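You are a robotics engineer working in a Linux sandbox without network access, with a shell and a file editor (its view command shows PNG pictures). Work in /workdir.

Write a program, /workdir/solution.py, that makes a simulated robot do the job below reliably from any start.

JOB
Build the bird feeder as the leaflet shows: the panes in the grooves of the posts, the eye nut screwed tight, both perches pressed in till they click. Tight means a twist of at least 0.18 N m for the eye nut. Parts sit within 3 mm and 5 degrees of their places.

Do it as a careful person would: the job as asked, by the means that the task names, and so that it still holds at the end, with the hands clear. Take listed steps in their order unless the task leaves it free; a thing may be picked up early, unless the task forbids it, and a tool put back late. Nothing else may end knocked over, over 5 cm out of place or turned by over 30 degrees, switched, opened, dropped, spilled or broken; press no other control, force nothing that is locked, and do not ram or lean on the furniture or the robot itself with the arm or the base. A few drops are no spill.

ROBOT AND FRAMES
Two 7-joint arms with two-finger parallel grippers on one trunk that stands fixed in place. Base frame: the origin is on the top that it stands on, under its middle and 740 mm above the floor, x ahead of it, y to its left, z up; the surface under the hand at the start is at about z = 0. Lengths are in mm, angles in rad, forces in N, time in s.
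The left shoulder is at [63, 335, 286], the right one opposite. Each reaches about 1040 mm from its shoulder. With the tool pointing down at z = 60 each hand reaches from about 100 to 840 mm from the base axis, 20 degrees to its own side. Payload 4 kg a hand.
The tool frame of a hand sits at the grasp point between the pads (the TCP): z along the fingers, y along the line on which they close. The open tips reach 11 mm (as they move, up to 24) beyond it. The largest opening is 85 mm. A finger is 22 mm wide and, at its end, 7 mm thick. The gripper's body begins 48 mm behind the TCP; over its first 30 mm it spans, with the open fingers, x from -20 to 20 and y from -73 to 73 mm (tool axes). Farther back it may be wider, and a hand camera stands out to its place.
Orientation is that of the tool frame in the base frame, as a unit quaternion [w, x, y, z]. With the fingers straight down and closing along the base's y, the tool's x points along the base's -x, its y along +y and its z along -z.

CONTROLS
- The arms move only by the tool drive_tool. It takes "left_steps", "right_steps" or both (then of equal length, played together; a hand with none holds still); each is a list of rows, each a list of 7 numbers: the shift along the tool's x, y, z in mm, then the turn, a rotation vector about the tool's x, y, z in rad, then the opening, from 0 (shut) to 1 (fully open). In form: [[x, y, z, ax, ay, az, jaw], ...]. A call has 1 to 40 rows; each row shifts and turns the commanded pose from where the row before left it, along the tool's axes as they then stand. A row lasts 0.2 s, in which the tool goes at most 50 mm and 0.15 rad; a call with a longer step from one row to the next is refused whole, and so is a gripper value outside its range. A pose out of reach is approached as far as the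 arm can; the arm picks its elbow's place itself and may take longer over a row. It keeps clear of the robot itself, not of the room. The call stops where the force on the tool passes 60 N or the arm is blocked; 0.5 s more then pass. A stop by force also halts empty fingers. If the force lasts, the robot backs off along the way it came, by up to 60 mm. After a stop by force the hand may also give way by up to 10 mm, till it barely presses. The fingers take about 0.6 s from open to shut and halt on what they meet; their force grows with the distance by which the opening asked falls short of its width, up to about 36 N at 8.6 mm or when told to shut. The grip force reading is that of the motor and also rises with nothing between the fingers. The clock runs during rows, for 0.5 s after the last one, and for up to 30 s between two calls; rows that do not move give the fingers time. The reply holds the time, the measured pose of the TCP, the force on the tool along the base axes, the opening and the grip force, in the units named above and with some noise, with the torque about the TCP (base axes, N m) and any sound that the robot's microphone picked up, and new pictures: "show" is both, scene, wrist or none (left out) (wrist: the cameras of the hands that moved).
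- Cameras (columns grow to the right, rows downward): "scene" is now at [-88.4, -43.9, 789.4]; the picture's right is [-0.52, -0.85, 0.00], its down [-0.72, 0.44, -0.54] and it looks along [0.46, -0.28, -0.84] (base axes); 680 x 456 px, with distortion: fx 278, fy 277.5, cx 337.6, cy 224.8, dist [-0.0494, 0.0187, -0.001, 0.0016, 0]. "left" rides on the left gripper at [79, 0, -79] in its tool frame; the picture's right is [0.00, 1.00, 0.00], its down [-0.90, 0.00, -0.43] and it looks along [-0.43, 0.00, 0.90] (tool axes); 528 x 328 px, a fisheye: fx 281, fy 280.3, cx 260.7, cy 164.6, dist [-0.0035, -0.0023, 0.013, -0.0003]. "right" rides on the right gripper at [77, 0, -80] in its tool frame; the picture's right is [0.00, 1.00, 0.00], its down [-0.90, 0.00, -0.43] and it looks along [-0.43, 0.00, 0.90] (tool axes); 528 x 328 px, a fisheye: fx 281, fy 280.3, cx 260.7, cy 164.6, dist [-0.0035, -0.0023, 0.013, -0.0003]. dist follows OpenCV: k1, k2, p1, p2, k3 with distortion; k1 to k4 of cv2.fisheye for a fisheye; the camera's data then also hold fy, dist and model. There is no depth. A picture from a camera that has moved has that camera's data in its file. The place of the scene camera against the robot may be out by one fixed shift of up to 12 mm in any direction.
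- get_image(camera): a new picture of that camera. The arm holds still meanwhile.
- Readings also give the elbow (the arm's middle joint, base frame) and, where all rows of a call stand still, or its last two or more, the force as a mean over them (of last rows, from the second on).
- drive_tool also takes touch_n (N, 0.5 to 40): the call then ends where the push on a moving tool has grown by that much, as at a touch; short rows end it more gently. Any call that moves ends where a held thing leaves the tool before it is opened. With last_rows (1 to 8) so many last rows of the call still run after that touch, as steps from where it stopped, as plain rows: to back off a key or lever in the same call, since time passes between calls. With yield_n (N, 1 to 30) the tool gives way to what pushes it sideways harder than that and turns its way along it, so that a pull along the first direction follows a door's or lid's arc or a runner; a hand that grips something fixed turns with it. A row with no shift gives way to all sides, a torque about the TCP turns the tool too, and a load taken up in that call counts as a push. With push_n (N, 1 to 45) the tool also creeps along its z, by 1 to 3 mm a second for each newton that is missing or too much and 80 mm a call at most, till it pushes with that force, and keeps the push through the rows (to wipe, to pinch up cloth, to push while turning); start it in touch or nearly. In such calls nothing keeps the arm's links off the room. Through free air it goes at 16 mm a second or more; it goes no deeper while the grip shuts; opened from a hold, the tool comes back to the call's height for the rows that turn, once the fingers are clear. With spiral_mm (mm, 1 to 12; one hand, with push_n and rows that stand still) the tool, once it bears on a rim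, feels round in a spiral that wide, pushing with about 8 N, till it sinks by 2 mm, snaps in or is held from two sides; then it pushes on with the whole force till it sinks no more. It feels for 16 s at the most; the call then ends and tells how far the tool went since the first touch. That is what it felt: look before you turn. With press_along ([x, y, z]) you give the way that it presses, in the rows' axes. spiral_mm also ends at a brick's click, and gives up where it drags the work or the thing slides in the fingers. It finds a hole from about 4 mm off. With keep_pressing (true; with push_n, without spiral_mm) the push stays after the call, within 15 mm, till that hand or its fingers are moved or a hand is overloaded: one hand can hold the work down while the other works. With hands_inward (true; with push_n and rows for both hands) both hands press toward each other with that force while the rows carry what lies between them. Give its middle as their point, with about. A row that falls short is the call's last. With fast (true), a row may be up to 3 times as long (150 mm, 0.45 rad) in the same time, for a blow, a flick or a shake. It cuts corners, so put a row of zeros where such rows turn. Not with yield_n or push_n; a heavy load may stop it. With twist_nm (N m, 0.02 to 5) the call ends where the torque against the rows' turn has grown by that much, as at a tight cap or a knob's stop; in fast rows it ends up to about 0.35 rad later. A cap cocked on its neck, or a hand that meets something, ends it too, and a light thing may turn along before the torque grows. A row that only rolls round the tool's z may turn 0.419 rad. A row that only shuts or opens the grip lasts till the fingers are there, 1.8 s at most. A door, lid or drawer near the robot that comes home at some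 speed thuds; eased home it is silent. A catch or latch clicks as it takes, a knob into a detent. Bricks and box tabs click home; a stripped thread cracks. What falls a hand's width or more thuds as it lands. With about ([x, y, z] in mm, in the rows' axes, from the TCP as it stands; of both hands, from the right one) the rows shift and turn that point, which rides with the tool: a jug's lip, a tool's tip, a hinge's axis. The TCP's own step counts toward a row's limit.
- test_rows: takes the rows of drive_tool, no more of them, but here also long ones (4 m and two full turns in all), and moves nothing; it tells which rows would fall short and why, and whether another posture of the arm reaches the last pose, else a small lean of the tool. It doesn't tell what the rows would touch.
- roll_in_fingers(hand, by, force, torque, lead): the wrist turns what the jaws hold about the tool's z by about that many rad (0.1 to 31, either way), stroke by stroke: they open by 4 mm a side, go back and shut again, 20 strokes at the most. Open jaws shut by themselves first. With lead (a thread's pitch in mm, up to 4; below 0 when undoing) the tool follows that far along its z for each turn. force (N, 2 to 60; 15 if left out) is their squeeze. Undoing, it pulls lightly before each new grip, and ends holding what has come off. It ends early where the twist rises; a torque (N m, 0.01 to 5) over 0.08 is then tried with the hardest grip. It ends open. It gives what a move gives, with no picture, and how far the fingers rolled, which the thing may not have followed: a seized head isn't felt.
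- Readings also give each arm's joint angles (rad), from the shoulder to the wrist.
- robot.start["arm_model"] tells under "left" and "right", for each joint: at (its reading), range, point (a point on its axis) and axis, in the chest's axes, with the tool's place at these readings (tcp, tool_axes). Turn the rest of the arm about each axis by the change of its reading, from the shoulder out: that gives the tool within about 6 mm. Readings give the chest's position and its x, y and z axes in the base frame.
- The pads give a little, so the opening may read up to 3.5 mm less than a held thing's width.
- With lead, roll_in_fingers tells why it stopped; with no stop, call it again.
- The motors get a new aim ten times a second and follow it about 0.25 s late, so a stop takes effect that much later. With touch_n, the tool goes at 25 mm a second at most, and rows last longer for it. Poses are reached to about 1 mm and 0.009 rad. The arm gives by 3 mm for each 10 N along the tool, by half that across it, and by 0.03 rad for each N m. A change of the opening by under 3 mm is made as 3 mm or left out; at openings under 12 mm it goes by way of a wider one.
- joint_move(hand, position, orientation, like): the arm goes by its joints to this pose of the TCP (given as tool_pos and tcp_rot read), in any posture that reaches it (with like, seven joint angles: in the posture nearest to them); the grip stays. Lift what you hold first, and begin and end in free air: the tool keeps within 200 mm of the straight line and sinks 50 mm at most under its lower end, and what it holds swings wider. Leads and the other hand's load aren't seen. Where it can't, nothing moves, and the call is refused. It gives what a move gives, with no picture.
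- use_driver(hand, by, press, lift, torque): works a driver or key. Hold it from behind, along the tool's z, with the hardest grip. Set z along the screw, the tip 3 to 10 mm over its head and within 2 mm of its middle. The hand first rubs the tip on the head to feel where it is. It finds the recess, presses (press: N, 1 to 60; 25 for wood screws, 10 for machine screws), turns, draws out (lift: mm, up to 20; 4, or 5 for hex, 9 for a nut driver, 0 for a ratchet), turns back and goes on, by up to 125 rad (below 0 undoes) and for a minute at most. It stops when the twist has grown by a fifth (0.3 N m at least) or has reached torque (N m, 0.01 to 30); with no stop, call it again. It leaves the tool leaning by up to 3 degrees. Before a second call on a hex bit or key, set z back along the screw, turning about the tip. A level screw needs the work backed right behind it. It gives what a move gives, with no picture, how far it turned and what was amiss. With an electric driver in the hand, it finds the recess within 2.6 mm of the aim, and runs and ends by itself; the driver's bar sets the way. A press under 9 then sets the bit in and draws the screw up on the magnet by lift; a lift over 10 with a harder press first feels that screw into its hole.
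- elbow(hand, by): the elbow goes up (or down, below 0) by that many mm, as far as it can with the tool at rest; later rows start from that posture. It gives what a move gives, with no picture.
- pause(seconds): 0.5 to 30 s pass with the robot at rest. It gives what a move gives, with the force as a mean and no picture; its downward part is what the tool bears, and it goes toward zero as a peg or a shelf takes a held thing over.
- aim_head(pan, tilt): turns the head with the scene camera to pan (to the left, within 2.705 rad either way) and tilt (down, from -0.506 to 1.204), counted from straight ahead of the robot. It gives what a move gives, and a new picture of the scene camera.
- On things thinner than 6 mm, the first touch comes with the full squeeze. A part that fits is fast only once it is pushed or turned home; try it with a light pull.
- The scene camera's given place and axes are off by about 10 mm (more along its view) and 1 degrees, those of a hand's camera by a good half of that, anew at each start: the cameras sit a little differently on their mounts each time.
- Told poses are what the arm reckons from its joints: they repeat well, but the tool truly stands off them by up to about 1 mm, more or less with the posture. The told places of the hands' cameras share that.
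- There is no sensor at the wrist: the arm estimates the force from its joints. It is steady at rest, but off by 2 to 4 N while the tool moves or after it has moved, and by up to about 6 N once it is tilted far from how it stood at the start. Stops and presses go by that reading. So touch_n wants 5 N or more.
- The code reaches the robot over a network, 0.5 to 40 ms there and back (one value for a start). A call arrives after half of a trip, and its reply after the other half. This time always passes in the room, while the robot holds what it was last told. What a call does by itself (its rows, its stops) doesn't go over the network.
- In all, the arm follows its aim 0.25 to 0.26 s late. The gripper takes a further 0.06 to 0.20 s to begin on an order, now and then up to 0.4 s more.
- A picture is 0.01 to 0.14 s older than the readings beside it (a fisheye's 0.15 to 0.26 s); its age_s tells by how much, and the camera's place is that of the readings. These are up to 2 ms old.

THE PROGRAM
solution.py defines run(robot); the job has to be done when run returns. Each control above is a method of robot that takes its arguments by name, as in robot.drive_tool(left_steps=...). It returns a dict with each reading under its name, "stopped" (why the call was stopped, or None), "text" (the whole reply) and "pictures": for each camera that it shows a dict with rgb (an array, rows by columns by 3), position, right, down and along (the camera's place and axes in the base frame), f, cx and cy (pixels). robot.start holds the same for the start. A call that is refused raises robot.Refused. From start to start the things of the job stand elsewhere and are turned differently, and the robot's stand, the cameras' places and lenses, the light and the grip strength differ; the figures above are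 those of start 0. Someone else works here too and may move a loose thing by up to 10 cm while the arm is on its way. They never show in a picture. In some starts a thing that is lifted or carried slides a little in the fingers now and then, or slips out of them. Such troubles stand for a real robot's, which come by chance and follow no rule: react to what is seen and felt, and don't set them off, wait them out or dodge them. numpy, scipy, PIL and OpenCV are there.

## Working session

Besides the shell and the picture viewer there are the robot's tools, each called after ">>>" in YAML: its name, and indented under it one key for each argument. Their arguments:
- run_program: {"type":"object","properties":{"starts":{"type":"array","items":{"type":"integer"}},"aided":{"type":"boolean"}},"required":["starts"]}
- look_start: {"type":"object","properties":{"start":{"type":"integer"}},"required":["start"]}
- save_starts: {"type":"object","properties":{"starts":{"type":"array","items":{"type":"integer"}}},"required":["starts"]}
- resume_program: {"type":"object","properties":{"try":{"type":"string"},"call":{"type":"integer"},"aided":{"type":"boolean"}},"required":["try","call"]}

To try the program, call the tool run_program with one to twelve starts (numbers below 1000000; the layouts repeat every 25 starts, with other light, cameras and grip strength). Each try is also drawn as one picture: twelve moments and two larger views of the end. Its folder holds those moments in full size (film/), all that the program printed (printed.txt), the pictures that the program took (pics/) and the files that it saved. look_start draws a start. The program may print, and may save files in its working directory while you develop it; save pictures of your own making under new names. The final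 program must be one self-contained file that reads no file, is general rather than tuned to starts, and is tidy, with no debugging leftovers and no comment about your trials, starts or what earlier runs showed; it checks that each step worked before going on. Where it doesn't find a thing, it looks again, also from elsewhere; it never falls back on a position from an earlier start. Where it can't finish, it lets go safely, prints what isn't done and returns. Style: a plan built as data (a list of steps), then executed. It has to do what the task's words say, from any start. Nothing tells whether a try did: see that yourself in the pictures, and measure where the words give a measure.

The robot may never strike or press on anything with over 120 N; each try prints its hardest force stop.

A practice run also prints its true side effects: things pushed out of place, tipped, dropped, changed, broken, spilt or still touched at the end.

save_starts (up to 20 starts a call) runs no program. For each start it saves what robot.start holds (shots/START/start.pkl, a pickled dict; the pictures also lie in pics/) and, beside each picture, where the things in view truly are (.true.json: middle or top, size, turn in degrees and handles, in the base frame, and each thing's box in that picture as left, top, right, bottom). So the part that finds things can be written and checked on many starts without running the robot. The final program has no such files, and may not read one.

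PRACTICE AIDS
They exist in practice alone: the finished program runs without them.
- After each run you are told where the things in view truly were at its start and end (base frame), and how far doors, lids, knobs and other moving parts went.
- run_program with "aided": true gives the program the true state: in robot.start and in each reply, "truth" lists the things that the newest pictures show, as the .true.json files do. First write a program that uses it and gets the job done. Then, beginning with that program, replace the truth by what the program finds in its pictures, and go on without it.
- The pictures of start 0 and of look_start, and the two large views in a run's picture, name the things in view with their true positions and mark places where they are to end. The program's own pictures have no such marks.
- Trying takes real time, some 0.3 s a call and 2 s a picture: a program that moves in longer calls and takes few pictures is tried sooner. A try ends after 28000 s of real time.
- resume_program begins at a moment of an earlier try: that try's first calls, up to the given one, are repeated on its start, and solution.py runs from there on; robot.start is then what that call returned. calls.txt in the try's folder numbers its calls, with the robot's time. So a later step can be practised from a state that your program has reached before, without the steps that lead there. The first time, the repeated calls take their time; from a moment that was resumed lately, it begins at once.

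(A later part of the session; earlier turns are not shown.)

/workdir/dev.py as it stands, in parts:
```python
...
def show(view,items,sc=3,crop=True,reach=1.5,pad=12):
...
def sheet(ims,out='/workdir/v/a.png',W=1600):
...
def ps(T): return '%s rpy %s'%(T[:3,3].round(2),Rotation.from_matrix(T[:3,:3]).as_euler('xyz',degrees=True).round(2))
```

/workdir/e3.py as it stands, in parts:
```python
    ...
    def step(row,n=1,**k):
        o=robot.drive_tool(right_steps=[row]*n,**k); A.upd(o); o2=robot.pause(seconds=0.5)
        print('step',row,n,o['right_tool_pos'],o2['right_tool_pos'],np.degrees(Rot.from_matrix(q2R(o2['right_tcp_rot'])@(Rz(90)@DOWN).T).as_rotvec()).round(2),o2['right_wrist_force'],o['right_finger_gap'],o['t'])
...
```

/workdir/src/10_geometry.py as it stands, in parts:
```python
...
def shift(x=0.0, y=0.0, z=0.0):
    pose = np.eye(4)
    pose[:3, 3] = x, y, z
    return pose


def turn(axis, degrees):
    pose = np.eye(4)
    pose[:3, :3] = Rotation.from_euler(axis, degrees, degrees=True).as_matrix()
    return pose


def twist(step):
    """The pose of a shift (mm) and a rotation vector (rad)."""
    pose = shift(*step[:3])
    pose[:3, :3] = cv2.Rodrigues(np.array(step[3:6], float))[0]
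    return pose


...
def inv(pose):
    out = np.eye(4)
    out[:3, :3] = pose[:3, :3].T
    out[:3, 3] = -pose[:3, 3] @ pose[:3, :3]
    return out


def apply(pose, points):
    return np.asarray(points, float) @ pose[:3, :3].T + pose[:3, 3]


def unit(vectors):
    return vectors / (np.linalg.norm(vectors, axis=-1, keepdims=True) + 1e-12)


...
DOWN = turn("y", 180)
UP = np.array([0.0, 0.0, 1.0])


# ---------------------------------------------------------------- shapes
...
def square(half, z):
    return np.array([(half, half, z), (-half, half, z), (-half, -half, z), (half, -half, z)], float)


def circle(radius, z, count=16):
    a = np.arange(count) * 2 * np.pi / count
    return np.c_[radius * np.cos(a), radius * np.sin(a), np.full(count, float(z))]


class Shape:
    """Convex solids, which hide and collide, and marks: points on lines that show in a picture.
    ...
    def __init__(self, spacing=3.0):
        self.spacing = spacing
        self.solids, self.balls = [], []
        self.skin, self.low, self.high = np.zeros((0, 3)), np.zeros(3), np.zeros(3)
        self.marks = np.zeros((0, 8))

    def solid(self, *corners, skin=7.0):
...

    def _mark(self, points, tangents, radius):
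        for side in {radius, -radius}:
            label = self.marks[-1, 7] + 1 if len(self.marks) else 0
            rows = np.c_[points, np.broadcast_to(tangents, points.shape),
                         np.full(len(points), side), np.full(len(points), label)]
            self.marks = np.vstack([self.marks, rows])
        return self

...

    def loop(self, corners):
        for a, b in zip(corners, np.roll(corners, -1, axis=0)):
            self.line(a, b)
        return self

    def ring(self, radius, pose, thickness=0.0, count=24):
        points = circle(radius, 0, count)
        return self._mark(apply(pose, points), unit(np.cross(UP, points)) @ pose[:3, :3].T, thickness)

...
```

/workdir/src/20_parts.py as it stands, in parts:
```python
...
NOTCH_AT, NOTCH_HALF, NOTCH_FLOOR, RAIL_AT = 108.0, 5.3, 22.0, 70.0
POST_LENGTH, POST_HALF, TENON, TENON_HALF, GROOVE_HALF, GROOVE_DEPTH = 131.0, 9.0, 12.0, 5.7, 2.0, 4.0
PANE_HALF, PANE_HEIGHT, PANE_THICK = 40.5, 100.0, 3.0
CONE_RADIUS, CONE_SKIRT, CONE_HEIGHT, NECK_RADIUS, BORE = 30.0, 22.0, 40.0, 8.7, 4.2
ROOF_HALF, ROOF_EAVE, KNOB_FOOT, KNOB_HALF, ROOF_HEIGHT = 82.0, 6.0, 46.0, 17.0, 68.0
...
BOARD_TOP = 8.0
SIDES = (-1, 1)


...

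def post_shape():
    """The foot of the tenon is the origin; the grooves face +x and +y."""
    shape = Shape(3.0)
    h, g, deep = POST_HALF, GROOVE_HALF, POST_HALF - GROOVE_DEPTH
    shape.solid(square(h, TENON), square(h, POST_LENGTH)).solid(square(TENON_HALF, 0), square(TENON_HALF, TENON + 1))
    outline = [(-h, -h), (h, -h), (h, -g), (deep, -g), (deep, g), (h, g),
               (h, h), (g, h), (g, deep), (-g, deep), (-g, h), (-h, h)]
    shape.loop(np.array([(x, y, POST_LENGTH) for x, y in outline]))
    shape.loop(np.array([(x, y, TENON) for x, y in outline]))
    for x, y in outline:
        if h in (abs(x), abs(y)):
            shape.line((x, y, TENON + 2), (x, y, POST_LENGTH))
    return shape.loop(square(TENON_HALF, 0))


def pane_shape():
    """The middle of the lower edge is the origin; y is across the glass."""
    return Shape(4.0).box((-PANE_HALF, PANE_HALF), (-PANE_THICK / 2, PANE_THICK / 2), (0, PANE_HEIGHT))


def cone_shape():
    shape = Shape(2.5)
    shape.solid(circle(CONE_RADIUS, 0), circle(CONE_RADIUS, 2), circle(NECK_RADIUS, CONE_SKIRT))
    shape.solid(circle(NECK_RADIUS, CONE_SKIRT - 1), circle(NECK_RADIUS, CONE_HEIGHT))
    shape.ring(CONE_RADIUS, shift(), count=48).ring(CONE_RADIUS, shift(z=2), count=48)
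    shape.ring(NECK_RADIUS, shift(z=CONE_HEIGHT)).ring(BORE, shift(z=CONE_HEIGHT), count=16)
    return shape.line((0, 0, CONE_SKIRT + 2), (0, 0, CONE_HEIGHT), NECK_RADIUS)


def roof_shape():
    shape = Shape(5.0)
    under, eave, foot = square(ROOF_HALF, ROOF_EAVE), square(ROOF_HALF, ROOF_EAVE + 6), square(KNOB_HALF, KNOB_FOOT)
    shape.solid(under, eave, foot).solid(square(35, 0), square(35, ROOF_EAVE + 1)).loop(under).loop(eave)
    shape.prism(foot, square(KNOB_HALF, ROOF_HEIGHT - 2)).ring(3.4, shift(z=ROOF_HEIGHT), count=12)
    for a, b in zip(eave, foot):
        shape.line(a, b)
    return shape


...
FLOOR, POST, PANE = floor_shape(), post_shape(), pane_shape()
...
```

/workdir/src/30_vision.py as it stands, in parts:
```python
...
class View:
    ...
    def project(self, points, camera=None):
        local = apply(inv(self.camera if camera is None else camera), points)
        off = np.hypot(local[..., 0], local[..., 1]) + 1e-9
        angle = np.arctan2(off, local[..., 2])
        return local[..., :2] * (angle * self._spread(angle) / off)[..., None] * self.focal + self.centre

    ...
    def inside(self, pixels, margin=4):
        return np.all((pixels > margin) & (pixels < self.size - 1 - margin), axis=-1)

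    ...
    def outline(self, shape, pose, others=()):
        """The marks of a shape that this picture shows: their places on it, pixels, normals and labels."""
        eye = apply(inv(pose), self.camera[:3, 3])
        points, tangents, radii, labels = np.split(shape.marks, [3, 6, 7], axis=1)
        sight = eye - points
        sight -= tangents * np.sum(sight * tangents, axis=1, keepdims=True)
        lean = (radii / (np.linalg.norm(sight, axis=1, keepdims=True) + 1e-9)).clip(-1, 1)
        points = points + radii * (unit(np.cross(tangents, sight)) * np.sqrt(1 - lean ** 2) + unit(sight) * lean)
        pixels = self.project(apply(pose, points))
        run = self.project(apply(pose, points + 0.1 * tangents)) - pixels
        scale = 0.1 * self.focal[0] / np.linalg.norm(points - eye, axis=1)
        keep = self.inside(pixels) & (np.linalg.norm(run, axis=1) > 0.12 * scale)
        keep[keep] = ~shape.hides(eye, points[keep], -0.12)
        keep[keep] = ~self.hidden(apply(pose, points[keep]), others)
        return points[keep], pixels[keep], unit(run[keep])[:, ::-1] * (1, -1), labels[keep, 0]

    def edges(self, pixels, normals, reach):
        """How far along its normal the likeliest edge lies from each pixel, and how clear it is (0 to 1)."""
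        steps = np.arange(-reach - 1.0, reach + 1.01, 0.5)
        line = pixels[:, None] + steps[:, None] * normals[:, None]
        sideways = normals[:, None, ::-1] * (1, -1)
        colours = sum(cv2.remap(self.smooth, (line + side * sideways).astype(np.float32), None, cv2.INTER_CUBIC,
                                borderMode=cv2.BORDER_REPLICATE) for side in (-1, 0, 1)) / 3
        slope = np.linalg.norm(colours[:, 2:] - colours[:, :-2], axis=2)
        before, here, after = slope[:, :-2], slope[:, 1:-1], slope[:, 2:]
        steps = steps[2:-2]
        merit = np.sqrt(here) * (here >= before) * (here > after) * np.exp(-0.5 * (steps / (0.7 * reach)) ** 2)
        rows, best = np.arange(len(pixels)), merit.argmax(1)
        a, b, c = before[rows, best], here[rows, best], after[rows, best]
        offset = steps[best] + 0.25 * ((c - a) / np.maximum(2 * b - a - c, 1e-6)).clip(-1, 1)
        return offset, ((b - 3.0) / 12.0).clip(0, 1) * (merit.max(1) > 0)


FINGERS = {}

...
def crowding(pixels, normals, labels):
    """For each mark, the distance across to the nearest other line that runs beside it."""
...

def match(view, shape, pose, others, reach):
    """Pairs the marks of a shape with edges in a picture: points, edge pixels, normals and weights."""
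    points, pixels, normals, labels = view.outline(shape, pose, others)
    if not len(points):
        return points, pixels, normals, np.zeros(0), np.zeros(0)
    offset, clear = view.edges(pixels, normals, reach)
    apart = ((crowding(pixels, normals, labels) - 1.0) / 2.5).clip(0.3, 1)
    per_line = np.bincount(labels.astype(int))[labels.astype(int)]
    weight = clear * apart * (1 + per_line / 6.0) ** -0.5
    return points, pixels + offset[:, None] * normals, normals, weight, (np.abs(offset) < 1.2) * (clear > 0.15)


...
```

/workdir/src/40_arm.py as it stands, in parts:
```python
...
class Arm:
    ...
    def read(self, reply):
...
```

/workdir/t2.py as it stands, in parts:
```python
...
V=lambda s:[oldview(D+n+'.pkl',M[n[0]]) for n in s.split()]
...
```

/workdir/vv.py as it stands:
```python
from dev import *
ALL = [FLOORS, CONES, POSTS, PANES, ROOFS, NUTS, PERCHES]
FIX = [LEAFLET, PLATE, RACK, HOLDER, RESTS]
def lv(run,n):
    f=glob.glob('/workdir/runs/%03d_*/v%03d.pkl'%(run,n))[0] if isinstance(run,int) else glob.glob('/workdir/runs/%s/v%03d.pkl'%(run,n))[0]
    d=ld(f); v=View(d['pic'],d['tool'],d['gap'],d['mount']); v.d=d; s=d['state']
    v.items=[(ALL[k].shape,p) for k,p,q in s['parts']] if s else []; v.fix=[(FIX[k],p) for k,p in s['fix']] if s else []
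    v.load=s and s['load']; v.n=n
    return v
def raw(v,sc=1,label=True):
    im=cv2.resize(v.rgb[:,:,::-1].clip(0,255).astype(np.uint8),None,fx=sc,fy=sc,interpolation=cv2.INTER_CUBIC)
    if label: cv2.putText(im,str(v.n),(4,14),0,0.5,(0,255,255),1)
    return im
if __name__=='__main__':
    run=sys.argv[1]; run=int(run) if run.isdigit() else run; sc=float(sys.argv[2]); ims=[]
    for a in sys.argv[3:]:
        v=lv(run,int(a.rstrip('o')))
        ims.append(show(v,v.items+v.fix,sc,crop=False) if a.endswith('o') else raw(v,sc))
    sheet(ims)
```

View /workdir/v/a.png

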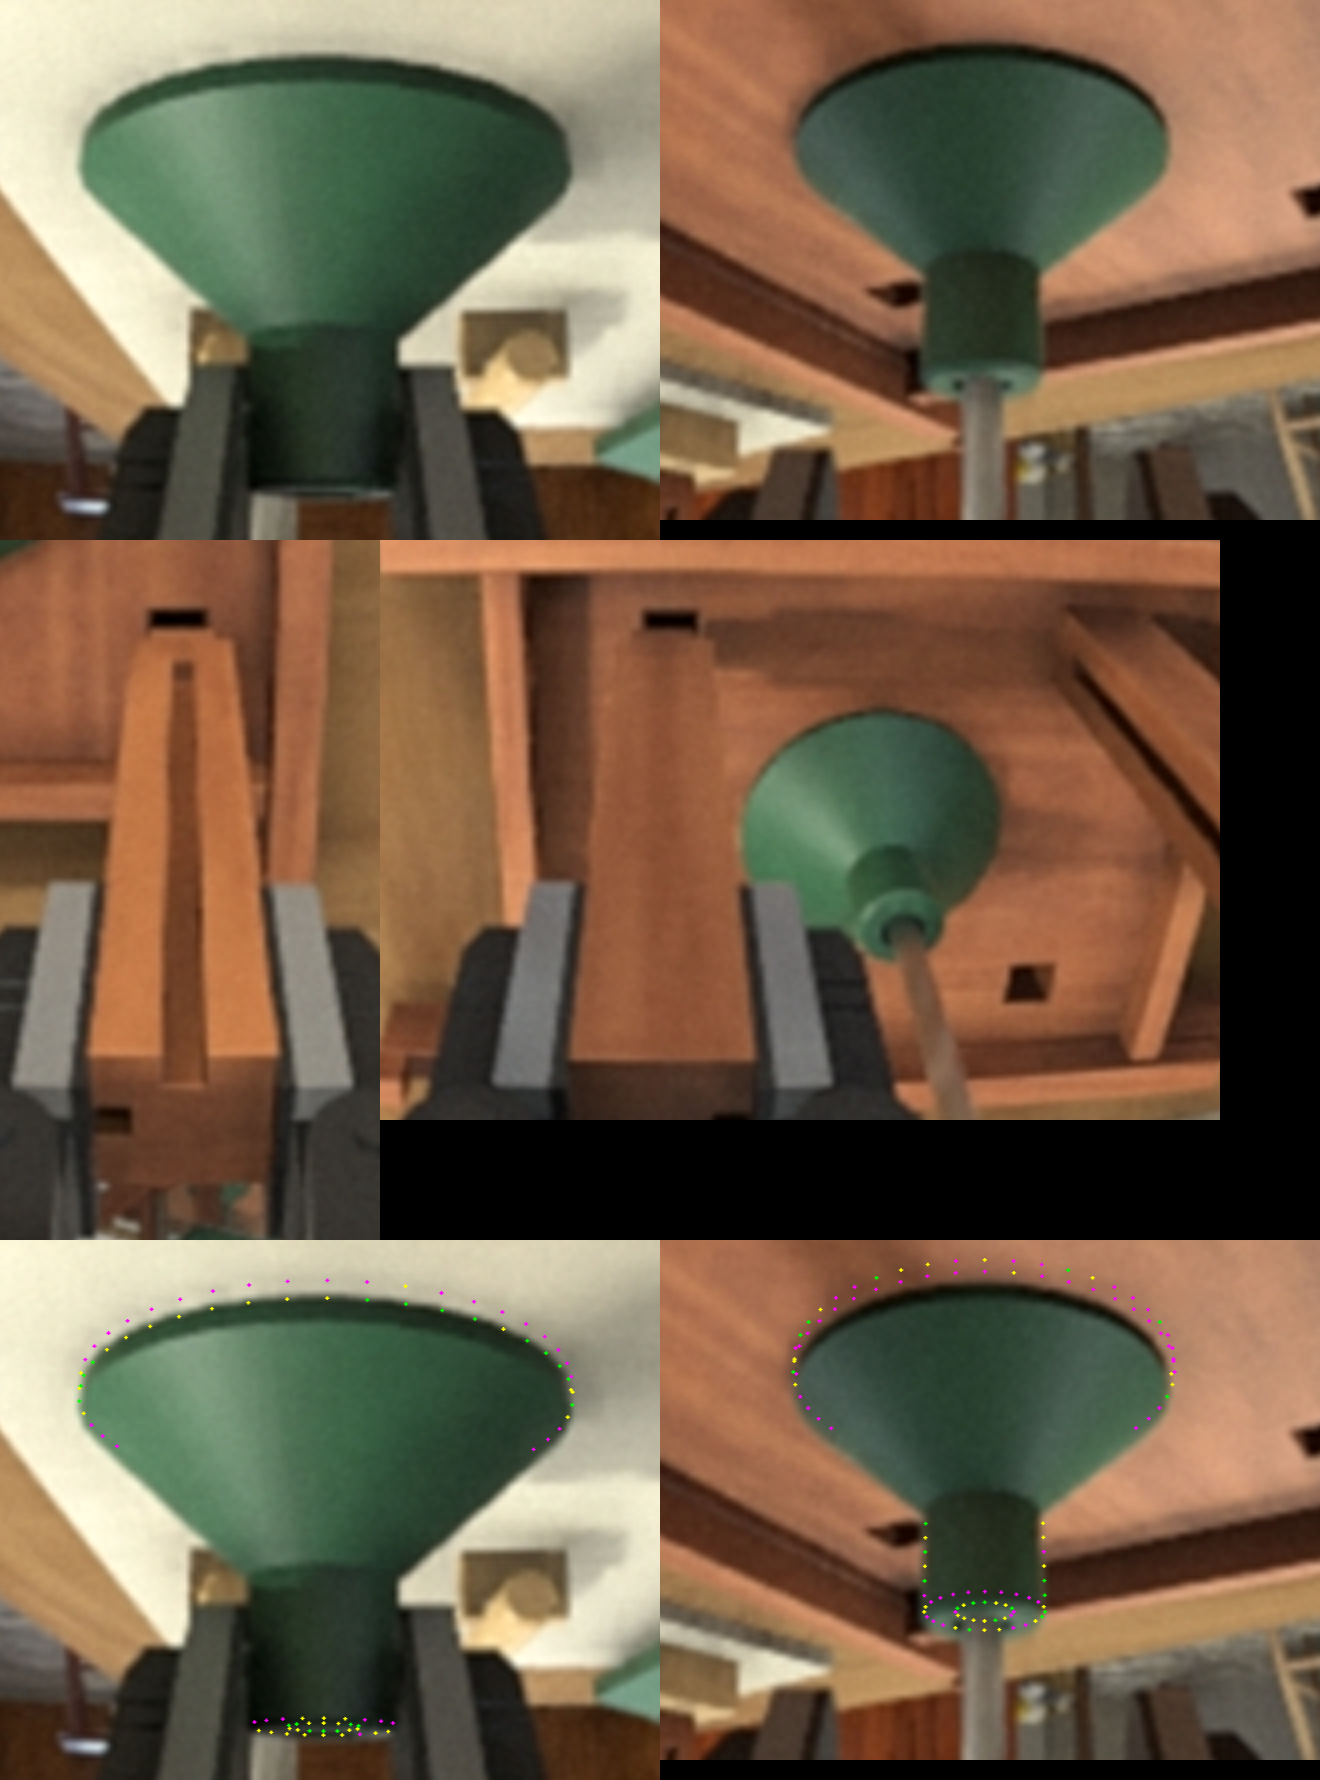

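```bash
cd /workdir && python3 - <<'E'
s=open('src/10_geometry.py').read()
a=s.index('    def _mark('); b=s.index('    def loop(')
s=s[:a]+'''    def _mark(self, points, tangents, radii, taper=0.0):
        for side in SIDES if np.any(radii) else (0,):
            label = self.marks[-1, 8] + 1 if len(self.marks) else 0
            ones = np.ones((len(points), 1))
            rows = np.c_[points, ones * tangents, side * radii * ones[:, 0], ones * (taper, label)]
            self.marks = np.vstack([self.marks, rows])
        return self

    def line(self, a, b, radius=0.0, taper=0.0):
        a, b = np.array(a, float), np.array(b, float)
        length = np.linalg.norm(b - a)
        n = int(np.clip(length / self.spacing + 0.3, 1, 12 + length / (3 * self.spacing)))
        margin = min(0.5, 1.2 / length)
        shares = margin + (1 - 2 * margin) * (np.arange(n) + 0.5) / n
        return self._mark(a + np.outer(shares, b - a), unit(b - a), radius - taper * length * shares, taper)

'''+s[b:]
s=s.replace("self.marks = np.zeros((0, 8))","self.marks = np.zeros((0, 9))").replace("UP = np.array([0.0, 0.0, 1.0])\n","UP = np.array([0.0, 0.0, 1.0])\nSIDES = (-1, 1)\n")
open('src/10_geometry.py','w').write(s)
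s=open('src/20_parts.py').read().replace("SIDES = (-1, 1)\n","")
open('src/20_parts.py','w').write(s)

s=open('src/30_vision.py').read()
a=s.index('        points, tangents, radii, labels = np.split'); b=s.index('        pixels = self.project(apply(pose, points))')
s=s[:a]+'''        points, tangents, radii, tapers, labels = np.split(shape.marks, [3, 6, 7, 8], axis=1)
        ahead = np.sum((eye - points) * tangents, axis=1, keepdims=True)
        sight = eye - points - ahead * tangents
        lean = (np.abs(radii) - tapers * ahead) / (np.linalg.norm(sight, axis=1, keepdims=True) + 1e-9)
        outward = np.sign(radii) * unit(np.cross(tangents, sight)) * np.sqrt((1 - lean ** 2).clip(0)) + unit(sight) * lean
        points, tangents = points + np.abs(radii) * outward, unit(tangents - tapers * outward)
'''+s[b:]
s=s.replace("keep = self.inside(pixels) & (np.linalg.norm(run, axis=1) > 0.12 * scale)","keep = self.inside(pixels) & (np.linalg.norm(run, axis=1) > 0.12 * scale) & (np.abs(lean[:, 0]) < 1)")
a=s.index('    def edges('); b=s.index('FINGERS = {}')
s=s[:a]+'''    def slopes(self, pixels, normals, reach):
        """How fast the colour changes along the normals, at half-pixel steps: the steps, slopes and their peaks."""
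        steps = np.arange(-reach - 1.0, reach + 1.01, 0.5)
        line = pixels[:, None] + steps[:, None] * normals[:, None]
        sideways = normals[:, None, ::-1] * (1, -1)
        colours = sum(cv2.remap(self.smooth, (line + side * sideways).astype(np.float32), None, cv2.INTER_CUBIC,
                                borderMode=cv2.BORDER_REPLICATE) for side in (-1, 0, 1)) / 3
        slope = np.linalg.norm(colours[:, 2:] - colours[:, :-2], axis=2)
        return steps[2:-2], slope, (slope[:, 1:-1] >= slope[:, :-2]) & (slope[:, 1:-1] > slope[:, 2:])

    def edges(self, pixels, normals, reach):
        """How far along its normal the likeliest edge lies from each pixel, and how clear it is (0 to 1)."""
        steps, slope, peaks = self.slopes(pixels, normals, reach)
        merit = np.sqrt(slope[:, 1:-1]) * peaks * np.exp(-0.5 * (steps / (0.7 * reach)) ** 2)
        rows, best = np.arange(len(pixels)), merit.argmax(1)
        a, b, c = (slope[rows, best + k] for k in range(3))
        offset = steps[best] + 0.25 * ((c - a) / np.maximum(2 * b - a - c, 1e-6)).clip(-1, 1)
        return offset, clearness(b) * (merit.max(1) > 0)


def clearness(slope):
    return ((slope - 3.0) / 12.0).clip(0, 1)


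'''+s[b:]
a=s.index('def match(')
s=s[:a]+'''def weights_of(pixels, normals, labels):
    """Marks count for less on a long line, and where another line runs close beside them."""
    apart = ((crowding(pixels, normals, labels) - 1.0) / 2.5).clip(0.3, 1)
    return apart * (1 + np.bincount(labels.astype(int))[labels.astype(int)] / 6.0) ** -0.5


def match(view, shape, pose, others, reach):
    """Pairs the marks of a shape with edges in a picture: points, edge pixels, normals, weights and hits."""
    points, pixels, normals, labels = view.outline(shape, pose, others)
    if not len(points):
        return points, pixels, normals, np.zeros(0), np.zeros(0)
    offset, clear = view.edges(pixels, normals, reach)
    return (points, pixels + offset[:, None] * normals, normals, clear * weights_of(pixels, normals, labels),
            (np.abs(offset) < 1.0) * (clear > 0.15))


SCATTER = np.random.default_rng(0).standard_normal((1500, 6)) * np.linspace(0, 1.3, 1500)[:, None] ** 0.3


def sweep(shape, pivot, rest, views, slack, others, reach=24):
    """The step about the pivot that lays the most marks on edges, found by trying many at once."""
    rates, profiles = [], []
    for view in views:
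        points, pixels, normals, labels = view.outline(shape, pivot @ rest, others)
        if len(points):
            moved = [view.project(apply(pivot @ twist(step) @ rest, points)) for step in np.diag(slack / 50)]
            rates.append(50 * np.sum((np.array(moved) - pixels) * normals, axis=2))
            _, slope, peaks = view.slopes(pixels, normals, reach)
            profiles.append(np.sqrt(slope[:, 1:-1].clip(4, 60) - 4) / 6 * peaks * weights_of(pixels, normals, labels)[:, None])
    if not rates:
        return np.zeros(6)
    rates, profiles = np.hstack(rates), np.vstack(profiles).astype(np.float32)
    rows = np.arange(len(profiles))
    best = np.zeros((1, 6))
    for spread, blur, keep in ((1.0, 3.0, 6), (0.3, 2.0, 3), (0.1, 1.4, 1)):
        soft = cv2.filter2D(profiles, -1, np.exp(-0.5 * (np.arange(-8, 9) / blur) ** 2)[None]).clip(None, profiles.max())
        soft -= soft.mean(1, keepdims=True)
        soft[:, [0, -1]] = 0
        trials = np.vstack([best, np.resize(best, SCATTER.shape) + spread * SCATTER])
        columns = (2 * (trials @ rates + reach)).round().clip(0, 4 * reach).astype(int)
        merit = soft[rows, columns].sum(1) - 0.15 * np.sum(trials ** 2, axis=1)
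        best = trials[np.argsort(-merit)[:keep]]
    return best[0] * slack


def solve(residuals, start, slack, softness):
    """Robust least squares about zero; slack is how far each unknown may be expected from it."""
    x = start.copy()
    for _ in range(3):
        r = residuals(x)
        steps = np.diag(slack.clip(None, 1.0) * 1e-3)
        jacobian = np.array([(residuals(x + step)[0] - r[0]) / step.sum() for step in steps]).T
        weight = r[1] ** 2 / (1 + (r[0] / softness) ** 2) / 0.4 ** 2
        normal = jacobian.T @ (jacobian * weight[:, None]) + np.diag(slack ** -2.0)
        x = x - np.linalg.solve(normal, jacobian.T @ (weight * r[0]) + x / slack ** 2)
    return x


def fit(shape, pose, views, slack, others=(), reaches=(2.5, 1.5, 1.5), pivot=None, mount=None):
    """Refines a pose on the edges in some pictures; returns it and the share of its marks that were found.

    The slack (mm, then degrees) holds along the axes of the pivot, a pose that is the shape's own if left out.
    With a mount, that is refined too, in place.
    """
    pivot = pose if pivot is None else pivot
    rest = inv(pivot) @ pose
    slack = np.r_[slack[:3], np.radians(slack[3:])] + 1e-4
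    if mount is None:
        x = sweep(shape, pivot, rest, views, slack, others)
    else:
        slack, x = np.r_[slack, 8, 8, 8, 0.015, 0.015, 0.015], np.r_[np.zeros(6), mount]
    found = np.zeros(0)
    for reach in reaches:
        pairs = [(view, *match(view, shape, pivot @ twist(x) @ rest, others, reach)) for view in views]
        found = np.concatenate([pair[5] for pair in pairs])
        weights = np.concatenate([pair[4] for pair in pairs])

        def residuals(x):
            trial = pivot @ twist(x) @ rest
            return np.concatenate([
                np.sum((view.project(apply(trial, points), None if mount is None else view.told @ twist(x[6:]))
                        - edges) * normals, axis=1) for view, points, edges, normals, _, _ in pairs]), weights

        x = solve(residuals, x, slack, 0.3 * reach)
        if mount is not None:
            mount[:] = x[6:]
    return pivot @ twist(x) @ rest, found.sum() / max(len(found), 12)
'''
open('src/30_vision.py','w').write(s)

s=open('src/20_parts.py').read()
a=s.index('def post_shape'); b=s.index('def pane_shape')
s=s[:a]+'''def post_shape():
    """The foot of the tenon is the origin; the grooves face +x and +y."""
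    shape = Shape(3.0)
    h, g, deep, sill = POST_HALF, GROOVE_HALF, POST_HALF - GROOVE_DEPTH, TENON + SILL
    shape.solid(square(h, TENON), square(h, POST_LENGTH)).solid(square(TENON_HALF, 0), square(TENON_HALF, TENON + 1))
    outline = [(-h, -h), (h, -h), (h, -g), (deep, -g), (deep, g), (h, g),
               (h, h), (g, h), (g, deep), (-g, deep), (-g, h), (-h, h)]
    shape.loop(np.array([(x, y, POST_LENGTH) for x, y in outline])).loop(square(h, TENON))
    for x, y in outline:
        if h in (abs(x), abs(y)):
            shape.line((x, y, TENON if abs(x) == abs(y) else sill), (x, y, POST_LENGTH))
    return shape.line((h, -g, sill), (h, g, sill)).line((-g, h, sill), (g, h, sill))


'''+s[b:]
a=s.index('def cone_shape'); b=s.index('def roof_shape')
s=s[:a]+'''def cone_shape():
    shape = Shape(2.5)
    shape.solid(circle(CONE_RADIUS, 0), circle(CONE_RADIUS, CONE_RIM), circle(NECK_RADIUS, CONE_SKIRT))
    shape.solid(circle(NECK_RADIUS, CONE_SKIRT - 1), circle(NECK_RADIUS, CONE_HEIGHT))
    shape.ring(CONE_RADIUS, shift(), count=48).ring(CONE_RADIUS, shift(z=CONE_RIM), count=48)
    shape.ring(NECK_RADIUS, shift(z=CONE_SKIRT)).ring(NECK_RADIUS - 0.5, shift(z=CONE_HEIGHT))
    shape.line((0, 0, CONE_RIM), (0, 0, CONE_SKIRT), CONE_RADIUS, (CONE_RADIUS - NECK_RADIUS) / (CONE_SKIRT - CONE_RIM))
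    return shape.line((0, 0, CONE_SKIRT), (0, 0, CONE_HEIGHT), NECK_RADIUS).ring(BORE, shift(z=CONE_HEIGHT), count=16)


'''+s[b:]
s=s.replace("POST_LENGTH, POST_HALF, TENON, TENON_HALF, GROOVE_HALF, GROOVE_DEPTH = 131.0, 9.0, 12.0, 5.7, 2.0, 4.0",
"POST_LENGTH, POST_HALF, TENON, TENON_HALF = 131.0, 9.0, 15.5, 5.7\nGROOVE_HALF, GROOVE_DEPTH, SILL = 2.0, 4.0, 8.0")
s=s.replace("CONE_RADIUS, CONE_SKIRT, CONE_HEIGHT, NECK_RADIUS, BORE = 30.0, 22.0, 40.0, 8.7, 4.2","CONE_RADIUS, CONE_RIM, CONE_SKIRT, CONE_HEIGHT, NECK_RADIUS, BORE = 30.0, 3.0, 22.0, 40.0, 9.0, 4.2")
open('src/20_parts.py','w').write(s)
E
cat > dims.py <<'E'
from vv import *
import dev
def fitdims(factory,names,groups,iters=4,reach=2.0,prior=1.5):
    """groups: [pose,slack,[views],others(,pivot)] ; names: global constants"""
    G=dev.__dict__
    for it in range(iters):
        sh=factory(); alts=[]
        for n in names:
            G[n]+=0.01; alts.append(factory()); G[n]-=0.01
        rows=[];rhs=[];W=[];N=len(names)+6*len(groups); sh_=[]
        for gi,g in enumerate(groups):
            pose,slack,views,others=g[:4]
            if it==0: g[0],q=fit(sh,pose,views,slack,others); pose=g[0]
            for v in views:
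                P,E,n,w,hit=match(v,sh,pose,others,reach if it<iters-1 else 1.5)
                if not len(P): continue
                sh_.append(hit.mean())
                px=v.project(apply(pose,P)); J=np.zeros((len(P),N))
                for k,alt in enumerate(alts):
                    P2=v.outline(alt,pose,others)[0]; d,i=cKDTree(P2).query(P)
                    J[:,k]=np.sum((v.project(apply(pose,P2[i]))-px)*n,1)/0.01*(d<0.05)
                for k in range(6):
                    e=np.zeros(6); e[k]=1e-4; J[:,len(names)+6*gi+k]=np.sum((v.project(apply(pose@twist(e),P))-px)*n,1)/1e-4
                r=np.sum((E-px)*n,1); rows.append(J); rhs.append(r); W.append(w**2/(1+(r/.6)**2)/.16)
        J=np.vstack(rows); r=np.concatenate(rhs); W=np.concatenate(W)
        sl=np.concatenate([[prior]*len(names)]+[np.r_[g[1][:3],np.radians(g[1][3:])]*.5+1e-5 for g in groups])
        A=J.T@(J*W[:,None])+np.diag(sl**-2.); x=np.linalg.solve(A,J.T@(W*r)); sd=np.sqrt(np.diag(np.linalg.inv(A)))
        for k,n in enumerate(names): G[n]+=x[k]
        for gi,g in enumerate(groups): g[0]=g[0]@twist(x[len(names)+6*gi:][:6])
    print(' '.join('%s=%.2f(%.2f)'%(n,G[n],s) for n,s in zip(names,sd)),'rms %.2f'%np.sqrt(np.sum(W*r*r)/W.sum()),np.round(sh_,2))
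    for g in groups: print('  ',ps(g[0]))
    return factory()
E
cat > t4.py <<'E'
from dims import *
from t2 import V
v=lambda *a:[lv(8,n) for n in a]
F=lv(8,14).items[0]
sh=fitdims(cone_shape,'CONE_RADIUS CONE_RIM CONE_SKIRT NECK_RADIUS BORE'.split(),[[shift(637,-11,8),(2,2,0,0,0,0),v(4),[]],[shift(637,-11,8),(2,2,0,0,0,0),V('L14 L15 L16 L22'),[]],[shift(520.5,-183.5,18),(2,2,.5,0,0,0),v(9,12,13,14,17),[F]]])
def post(n,k=None):
    w=lv(8,n); return w.items[w.load if k is None else k][1]
p=lv(8,13).load; print(p)
gs=[[post(12),(2,1,1,1,1,1),v(12),[]],[post(13),(2,1,1,1,1,1),v(13),[]],[post(15,p),(1,1,1,1,1,1),v(14,17,18),[F]],[shift(621,-387,9.5)@turn('z',5),(2,2,.3,1,1,2),v(10,11),lv(8,10).fix]]
sh=fitdims(post_shape,'TENON SILL POST_HALF GROOVE_HALF GROOVE_DEPTH'.split(),gs,reach=3)
sheet([show(g[2][k],[(sh,g[0])],5) for g,k in ((gs[0],0),(gs[2],1),(gs[2],2),(gs[3],0))])
E
python3 t4.py
```

```text
CONE_RADIUS=29.80(0.07) CONE_RIM=2.91(0.11) CONE_SKIRT=22.11(0.10) NECK_RADIUS=8.75(0.05) BORE=4.14(0.06) rms 0.36 [0.86 0.92 0.93 0.97 0.62 0.81 0.88 0.9  0.89]
   [636.61 -10.8    8.  ] rpy [-0.  0.  0.]
   [637.37 -11.58   8.  ] rpy [ 0.  0. -0.]
   [ 520.82 -183.95   18.96] rpy [-0.  0. -0.]
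8
TENON=16.20(0.58) SILL=8.75(1.03) POST_HALF=8.90(0.03) GROOVE_HALF=1.99(0.03) GROOVE_DEPTH=4.01(0.08) rms 0.35 [0.95 0.94 0.91 0.88 0.85 0.88 0.66]
   [ 470.16 -222.97   29.66] rpy [-0.09 -0.48 -6.  ]
   [ 472.27 -225.69   28.64] rpy [-0.34 -0.74 -6.42]
   [ 470.54 -225.07    3.99] rpy [-0.1   0.27 -5.63]
   [ 617.91 -387.95   10.32] rpy [-0.2   0.36  3.94]
```

View /workdir/v/a.png

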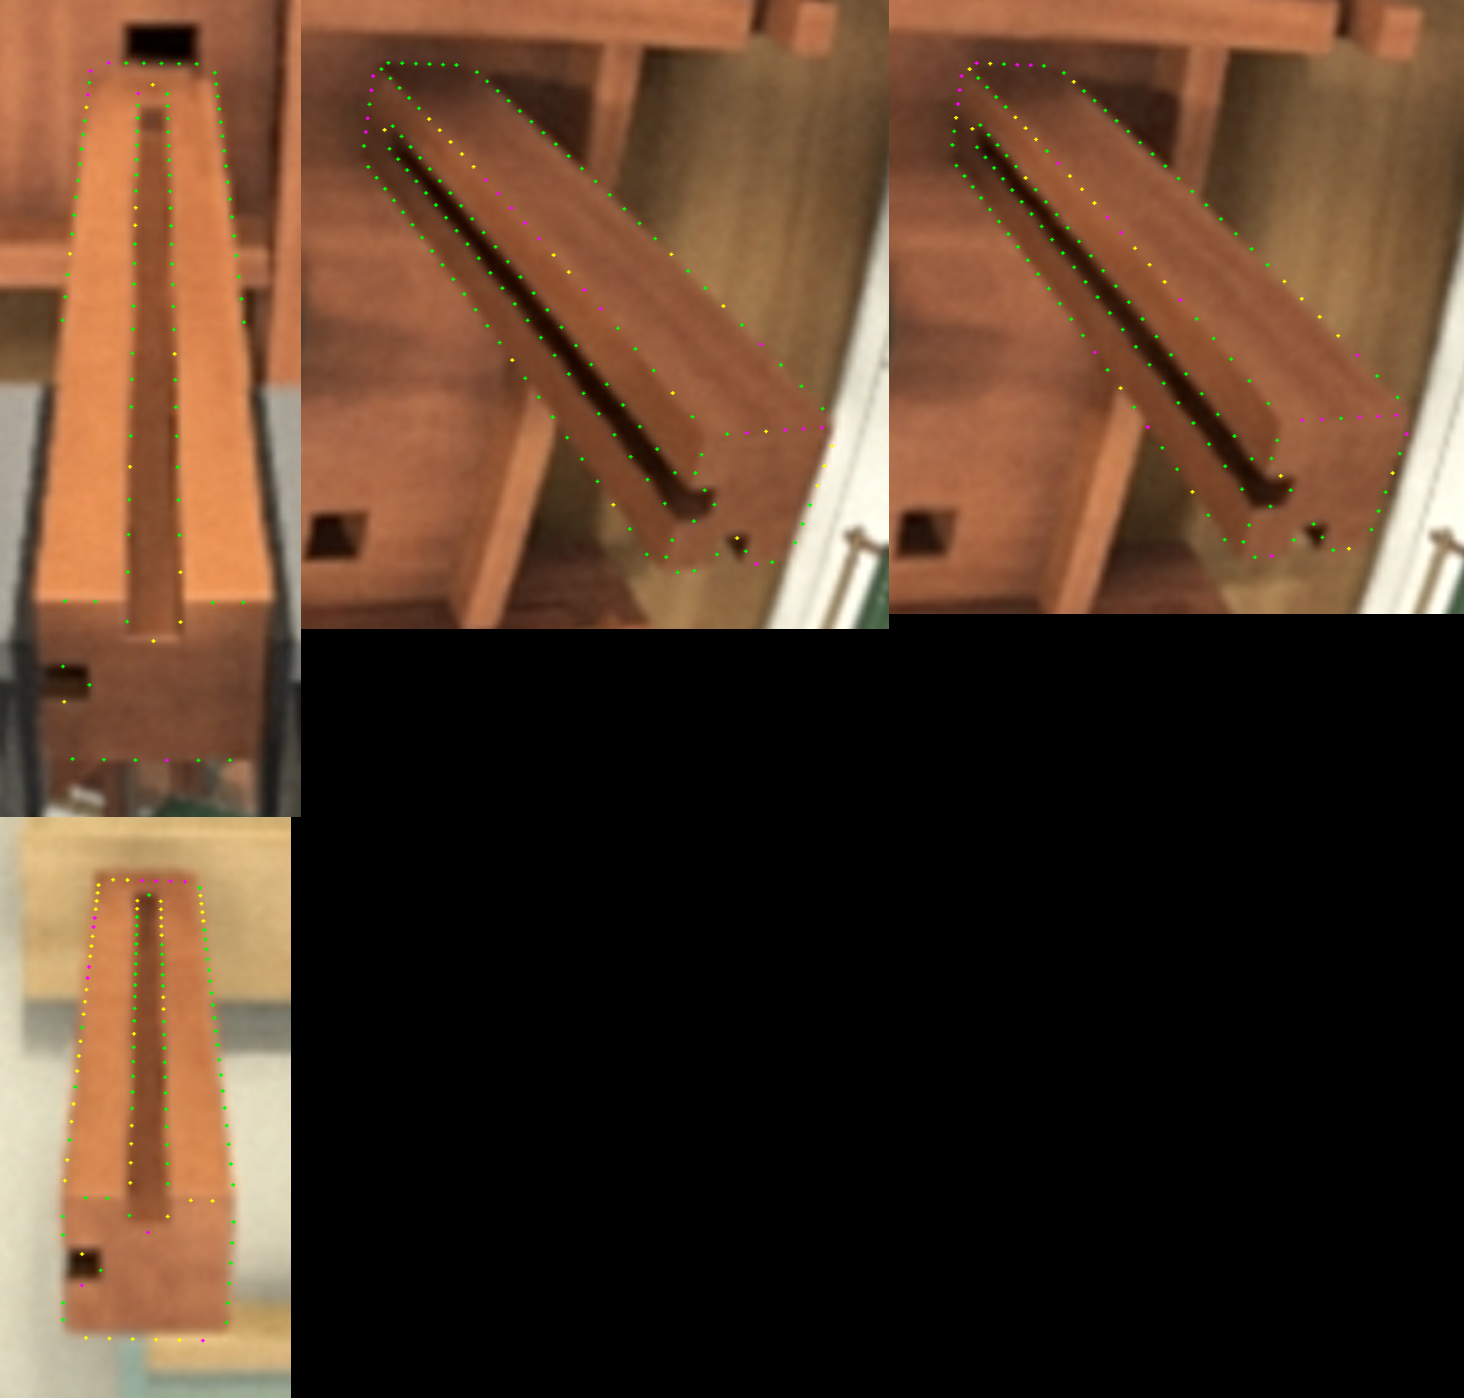

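```bash
cd /workdir && sed -n 44,56p runs/008_start0/printed.txt | cut -c1-200; cat > t5.py <<'E'
from vv import *
def bundle(groups,mount,free,it=3):
    views=[v for g in groups for v in g[1]]
    f0=views[0].focal.copy(); c0=views[0].centre.copy(); k0=views[0].lens.copy()
    x=np.r_[mount,np.zeros(5),np.zeros(3*len(groups))]
    def setx(x):
        for v in views: v.mount=x[:6]; v.focal=f0*(1+x[6]); v.focal[1]*=1+x[10]; v.centre=c0+x[7:9]; v.lens=k0+(x[9],0,0,0)
        return [g[0]@shift(*x[11+3*i:13+3*i])@turn('z',x[13+3*i]) for i,g in enumerate(groups)]
    sl=np.r_[8,8,8,.015,.015,.015,np.array([.01,2,2,.02,.003])*free+1e-7,np.ones(3*len(groups))*3]
    for _ in range(it):
        P=setx(x); M=[(i,v,*match(v,FLOOR,P[i],[t for t in v.items if t[0] is not FLOOR],2)) for i,g in enumerate(groups) for v in g[1]]
        def res(x):
            P=setx(x); return np.concatenate([np.sum((v.project(apply(P[i],p))-e)*n,1)*w/.3 for i,v,p,e,n,w,h in M]+[x/sl])
        r=least_squares(res,x,x_scale=sl,loss='soft_l1'); x=r.x
    sd=np.sqrt(np.diag(np.linalg.inv(r.jac.T@r.jac))); setx(x)
    print('cost %.0f'%r.cost,'mount',x[:3],np.degrees(x[3:6]),'f%% %.2f(%.2f) c'%(x[6]*100,sd[6]*100),x[7:9],'k1 %.4f(%.4f) asp %.2f'%(x[9],sd[9],x[10]*100),[ps(p) for p in setx(x)])
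    for v in views: v.focal=f0;v.centre=c0;v.lens=k0
if __name__=='__main__':
    v=lambda *a:[lv(8,n) for n in a]
    A=shift(518,-181.7,0)@turn('z',-5.9); B=shift(520.6,-183.6,0)@turn('z',-5.9); m=lv(8,5).mount
    for free in ([0,0,0,0,0],[1,0,0,0,0],[1,1,1,0,0],[1,1,1,1,1]):
        bundle([[A,v(0,1,2,3)]],m,np.array(free))
        bundle([[A,v(0,1,2,3,6,7)],[B,v(9,12,13,14,17,18)]],m,np.array(free))
E
python3 t5.py
```

```text
   fit seed cone v[9] share 0.78 moved [ 0.85 -0.6   1.46] [-0.07 -0.29 -0.02] -> [ 519.15 -182.01   19.62] [ -0.1  -0.3 -35.9]
   built seed cone [ 0.44 -0.94 19.46] [ -0.1  -0.3 -30. ]
STEP 4 build_in post 0 after call 37 t 83.2 cpu 2
   grip 11.959491259263164 [  0.   0. 123.] [180.   0.  -0.] [ 621.  -387.   132.5] [180.   0.   5.] [ 468.41 -222.09  129.18] [180.    0.   -5.8]
   fit post v[10] share 0.99 moved [-1.13 -0.09 -0.  ] [ 0.06 -0.48 -0.3 ] -> [ 619.88 -387.19    9.5 ] [ 0.1 -0.5  4.7]
   fit post v[11] share 0.97 moved [-0.24 -0.52  0.63] [ 0.22 -0.15 -0.24] -> [ 619.58 -387.73   10.02] [ 0.3 -0.6  4.5]
   fit post v[12] share 0.94 moved [ 0.72 -0.42  0.5 ] [-0.17 -0.15 -0.08] -> [ 468.05 -222.85   29.02] [-0.1  0.1 -5.6]
   fit floor v[12] share 1.00 moved [ 1.66 -2.39 -0.05] [ 0.04 -0.04 -0.04] -> [ 520.21 -183.58    0.11] [ 0.  -0.  -5.9]
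   fit post v[13] share 0.94 moved [ 0.01 -0.3   0.04] [-0.15  0.14 -0.01] -> [ 470.39 -225.55   28.06] [-0.3 -0.2 -6.2]
   fit floor v[13] share 0.99 moved [ 0.32 -0.09  0.17] [0.03 0.01 0.07] -> [ 520.52 -183.7     0.29] [ 0.1 -0.  -5.8]
   at entry [ 0.33  0.01 14.94]
   entered None [ 0.28 -0.07  5.63] [ 0.7 -2.1  2.2]
      [58 t115] stopped in row 10 (right hand): the force on the tool changed by as much as was asked; the commanded pose now lies on the row's line, as far along as the tool got
cost 144 mount [-0.35  1.72 -8.57] [ 0.36  0.24 -0.54] f% 0.00(0.00) c [-0.  0.] k1 -0.0000(0.0000) asp -0.00 ['[ 518.03 -181.68    0.  ] rpy [ 0.    0.   -5.54]']
cost 433 mount [ 0.03  0.46 -8.36] [ 0.18  0.17 -0.35] f% -0.00(0.00) c [-0. -0.] k1 -0.0000(0.0000) asp -0.00 ['[ 518.05 -181.64    0.  ] rpy [ 0.    0.   -5.72]', '[ 520.82 -183.38    0.  ] rpy [ 0.    0.   -5.73]']
cost 143 mount [-0.36  1.71 -8.56] [ 0.36  0.24 -0.54] f% -0.00(0.56) c [-0.  0.] k1 -0.0000(0.0000) asp -0.00 ['[ 518.03 -181.68    0.  ] rpy [ 0.    0.   -5.54]']
cost 430 mount [ 0.02  0.4  -8.02] [ 0.17  0.17 -0.35] f% -0.12(0.05) c [-0. -0.] k1 -0.0000(0.0000) asp -0.00 ['[ 518.05 -181.64    0.  ] rpy [ 0.    0.   -5.71]', '[ 520.8  -183.39    0.  ] rpy [ 0.    0.   -5.74]']
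cost 142 mount [-0.81  1.73 -8.6 ] [ 0.34 -0.09 -0.7 ] f% 0.01(0.56) c [-1.95  0.12] k1 -0.0000(0.0000) asp -0.00 ['[ 518.04 -181.68    0.  ] rpy [ 0.    0.   -5.37]']
cost 425 mount [-0.03  0.23 -7.83] [ 0.5  -0.15 -0.38] f% -0.18(0.06) c [-1.57 -1.76] k1 -0.0000(0.0000) asp -0.00 ['[ 518.06 -181.63    0.  ] rpy [ 0.    0.   -5.69]', '[ 520.8  -183.39    0.  ] rpy [ 0.    0.   -5.73]']
cost 131 mount [-0.88  4.5  -5.35] [ 0.39 -0.01 -0.75] f% -0.79(0.78) c [-1.68  2.02] k1 -0.0025(0.0077) asp -0.38 ['[ 518.04 -181.68    0.  ] rpy [ 0.    0.   -5.31]']
cost 418 mount [-0.05  0.24 -7.88] [ 0.55 -0.22 -0.39] f% -0.05(0.07) c [-1.95 -2.  ] k1 -0.0020(0.0012) asp -0.13 ['[ 518.04 -181.62    0.  ] rpy [ 0.    0.   -5.68]', '[ 520.79 -183.4     0.  ] rpy [ 0.    0.   -5.73]']
```

```bash
cd /workdir && sed -i 's/\.loop(square(h, TENON))$/.loop(square(h, TENON)).loop(square(TENON_HALF, 0))/; s/131.0, 9.0, 15.5, 5.7/131.0, 8.9, 16.0, 5.5/; s/30.0, 3.0, 22.0, 40.0, 9.0, 4.2/29.8, 3.0, 22.0, 40.0, 8.8, 4.1/' src/20_parts.py && cat > t4.py <<'E'
from dims import *
m=np.r_[0.03,0.46,-8.36,np.radians([.18,.17,-.35])]
def v(*a):
    o=[lv(8,n) for n in a]
    for x in o: x.mount=m
    return o
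F=(FLOOR,shift(520.8,-183.4,0)@turn('z',-5.73))
sh=fitdims(cone_shape,'CONE_RADIUS CONE_RIM CONE_SKIRT NECK_RADIUS BORE'.split(),[[shift(637,-11,8),(2,2,0,0,0,0),v(4),[]],[shift(520.5,-183.5,18),(2,2,.5,0,0,0),v(9,12,13,14,17),[F]]])
def post(n,k=None):
    w=lv(8,n); return w.items[w.load if k is None else k][1]
p=lv(8,13).load
gs=[[post(12),(2,1,1,.3,.3,1),v(12),[]],[post(13),(2,1,1,.3,.3,1),v(13),[]],[post(15,p),(1,1,1,1,1,1),v(14,17,18),[F]],[shift(621,-387,9.5)@turn('z',5),(2,2,.3,1,1,2),v(10),lv(8,10).fix],[shift(621,-387,9.5)@turn('z',5),(2,2,.3,1,1,2),v(11),lv(8,10).fix],[post(17),(2,1,1,.3,.3,1),v(17),[]],]
sh=fitdims(post_shape,'TENON TENON_HALF SILL POST_HALF GROOVE_HALF GROOVE_DEPTH'.split(),gs,reach=2.5,iters=6)
sheet([show(g[2][k],[(sh,g[0])],5) for g,k in ((gs[0],0),(gs[1],0),(gs[3],0),(gs[4],0),(gs[5],0))])
E
python3 t4.py
```

```text
CONE_RADIUS=29.89(0.07) CONE_RIM=2.75(0.15) CONE_SKIRT=21.89(0.14) NECK_RADIUS=8.71(0.07) BORE=4.38(0.08) rms 0.31 [0.89 0.87 0.87 0.87 0.95 0.88]
   [636.85 -11.84   8.  ] rpy [-0.  0.  0.]
   [ 520.9  -183.76   18.46] rpy [ 0.  0. -0.]
TENON=16.49(0.64) TENON_HALF=6.60(0.24) SILL=3.94(0.96) POST_HALF=8.96(0.03) GROOVE_HALF=2.01(0.03) GROOVE_DEPTH=4.02(0.07) rms 0.27 [0.94 0.94 0.98 0.88 0.88 0.98 0.99 0.69]
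   [ 466.9  -222.52   28.64] rpy [-0.14  0.98 -5.83]
   [ 472.93 -225.46   28.24] rpy [-0.3  -0.69 -6.34]
   [ 470.14 -224.89    2.12] rpy [-0.13  0.05 -5.34]
   [ 621.64 -386.8     9.56] rpy [ 0.06 -0.88  4.84]
   [ 620.95 -387.21    9.83] rpy [ 0.35 -0.83  3.72]
   [ 563.5  -237.1    28.08] rpy [-0.31  0.33 84.47]
```

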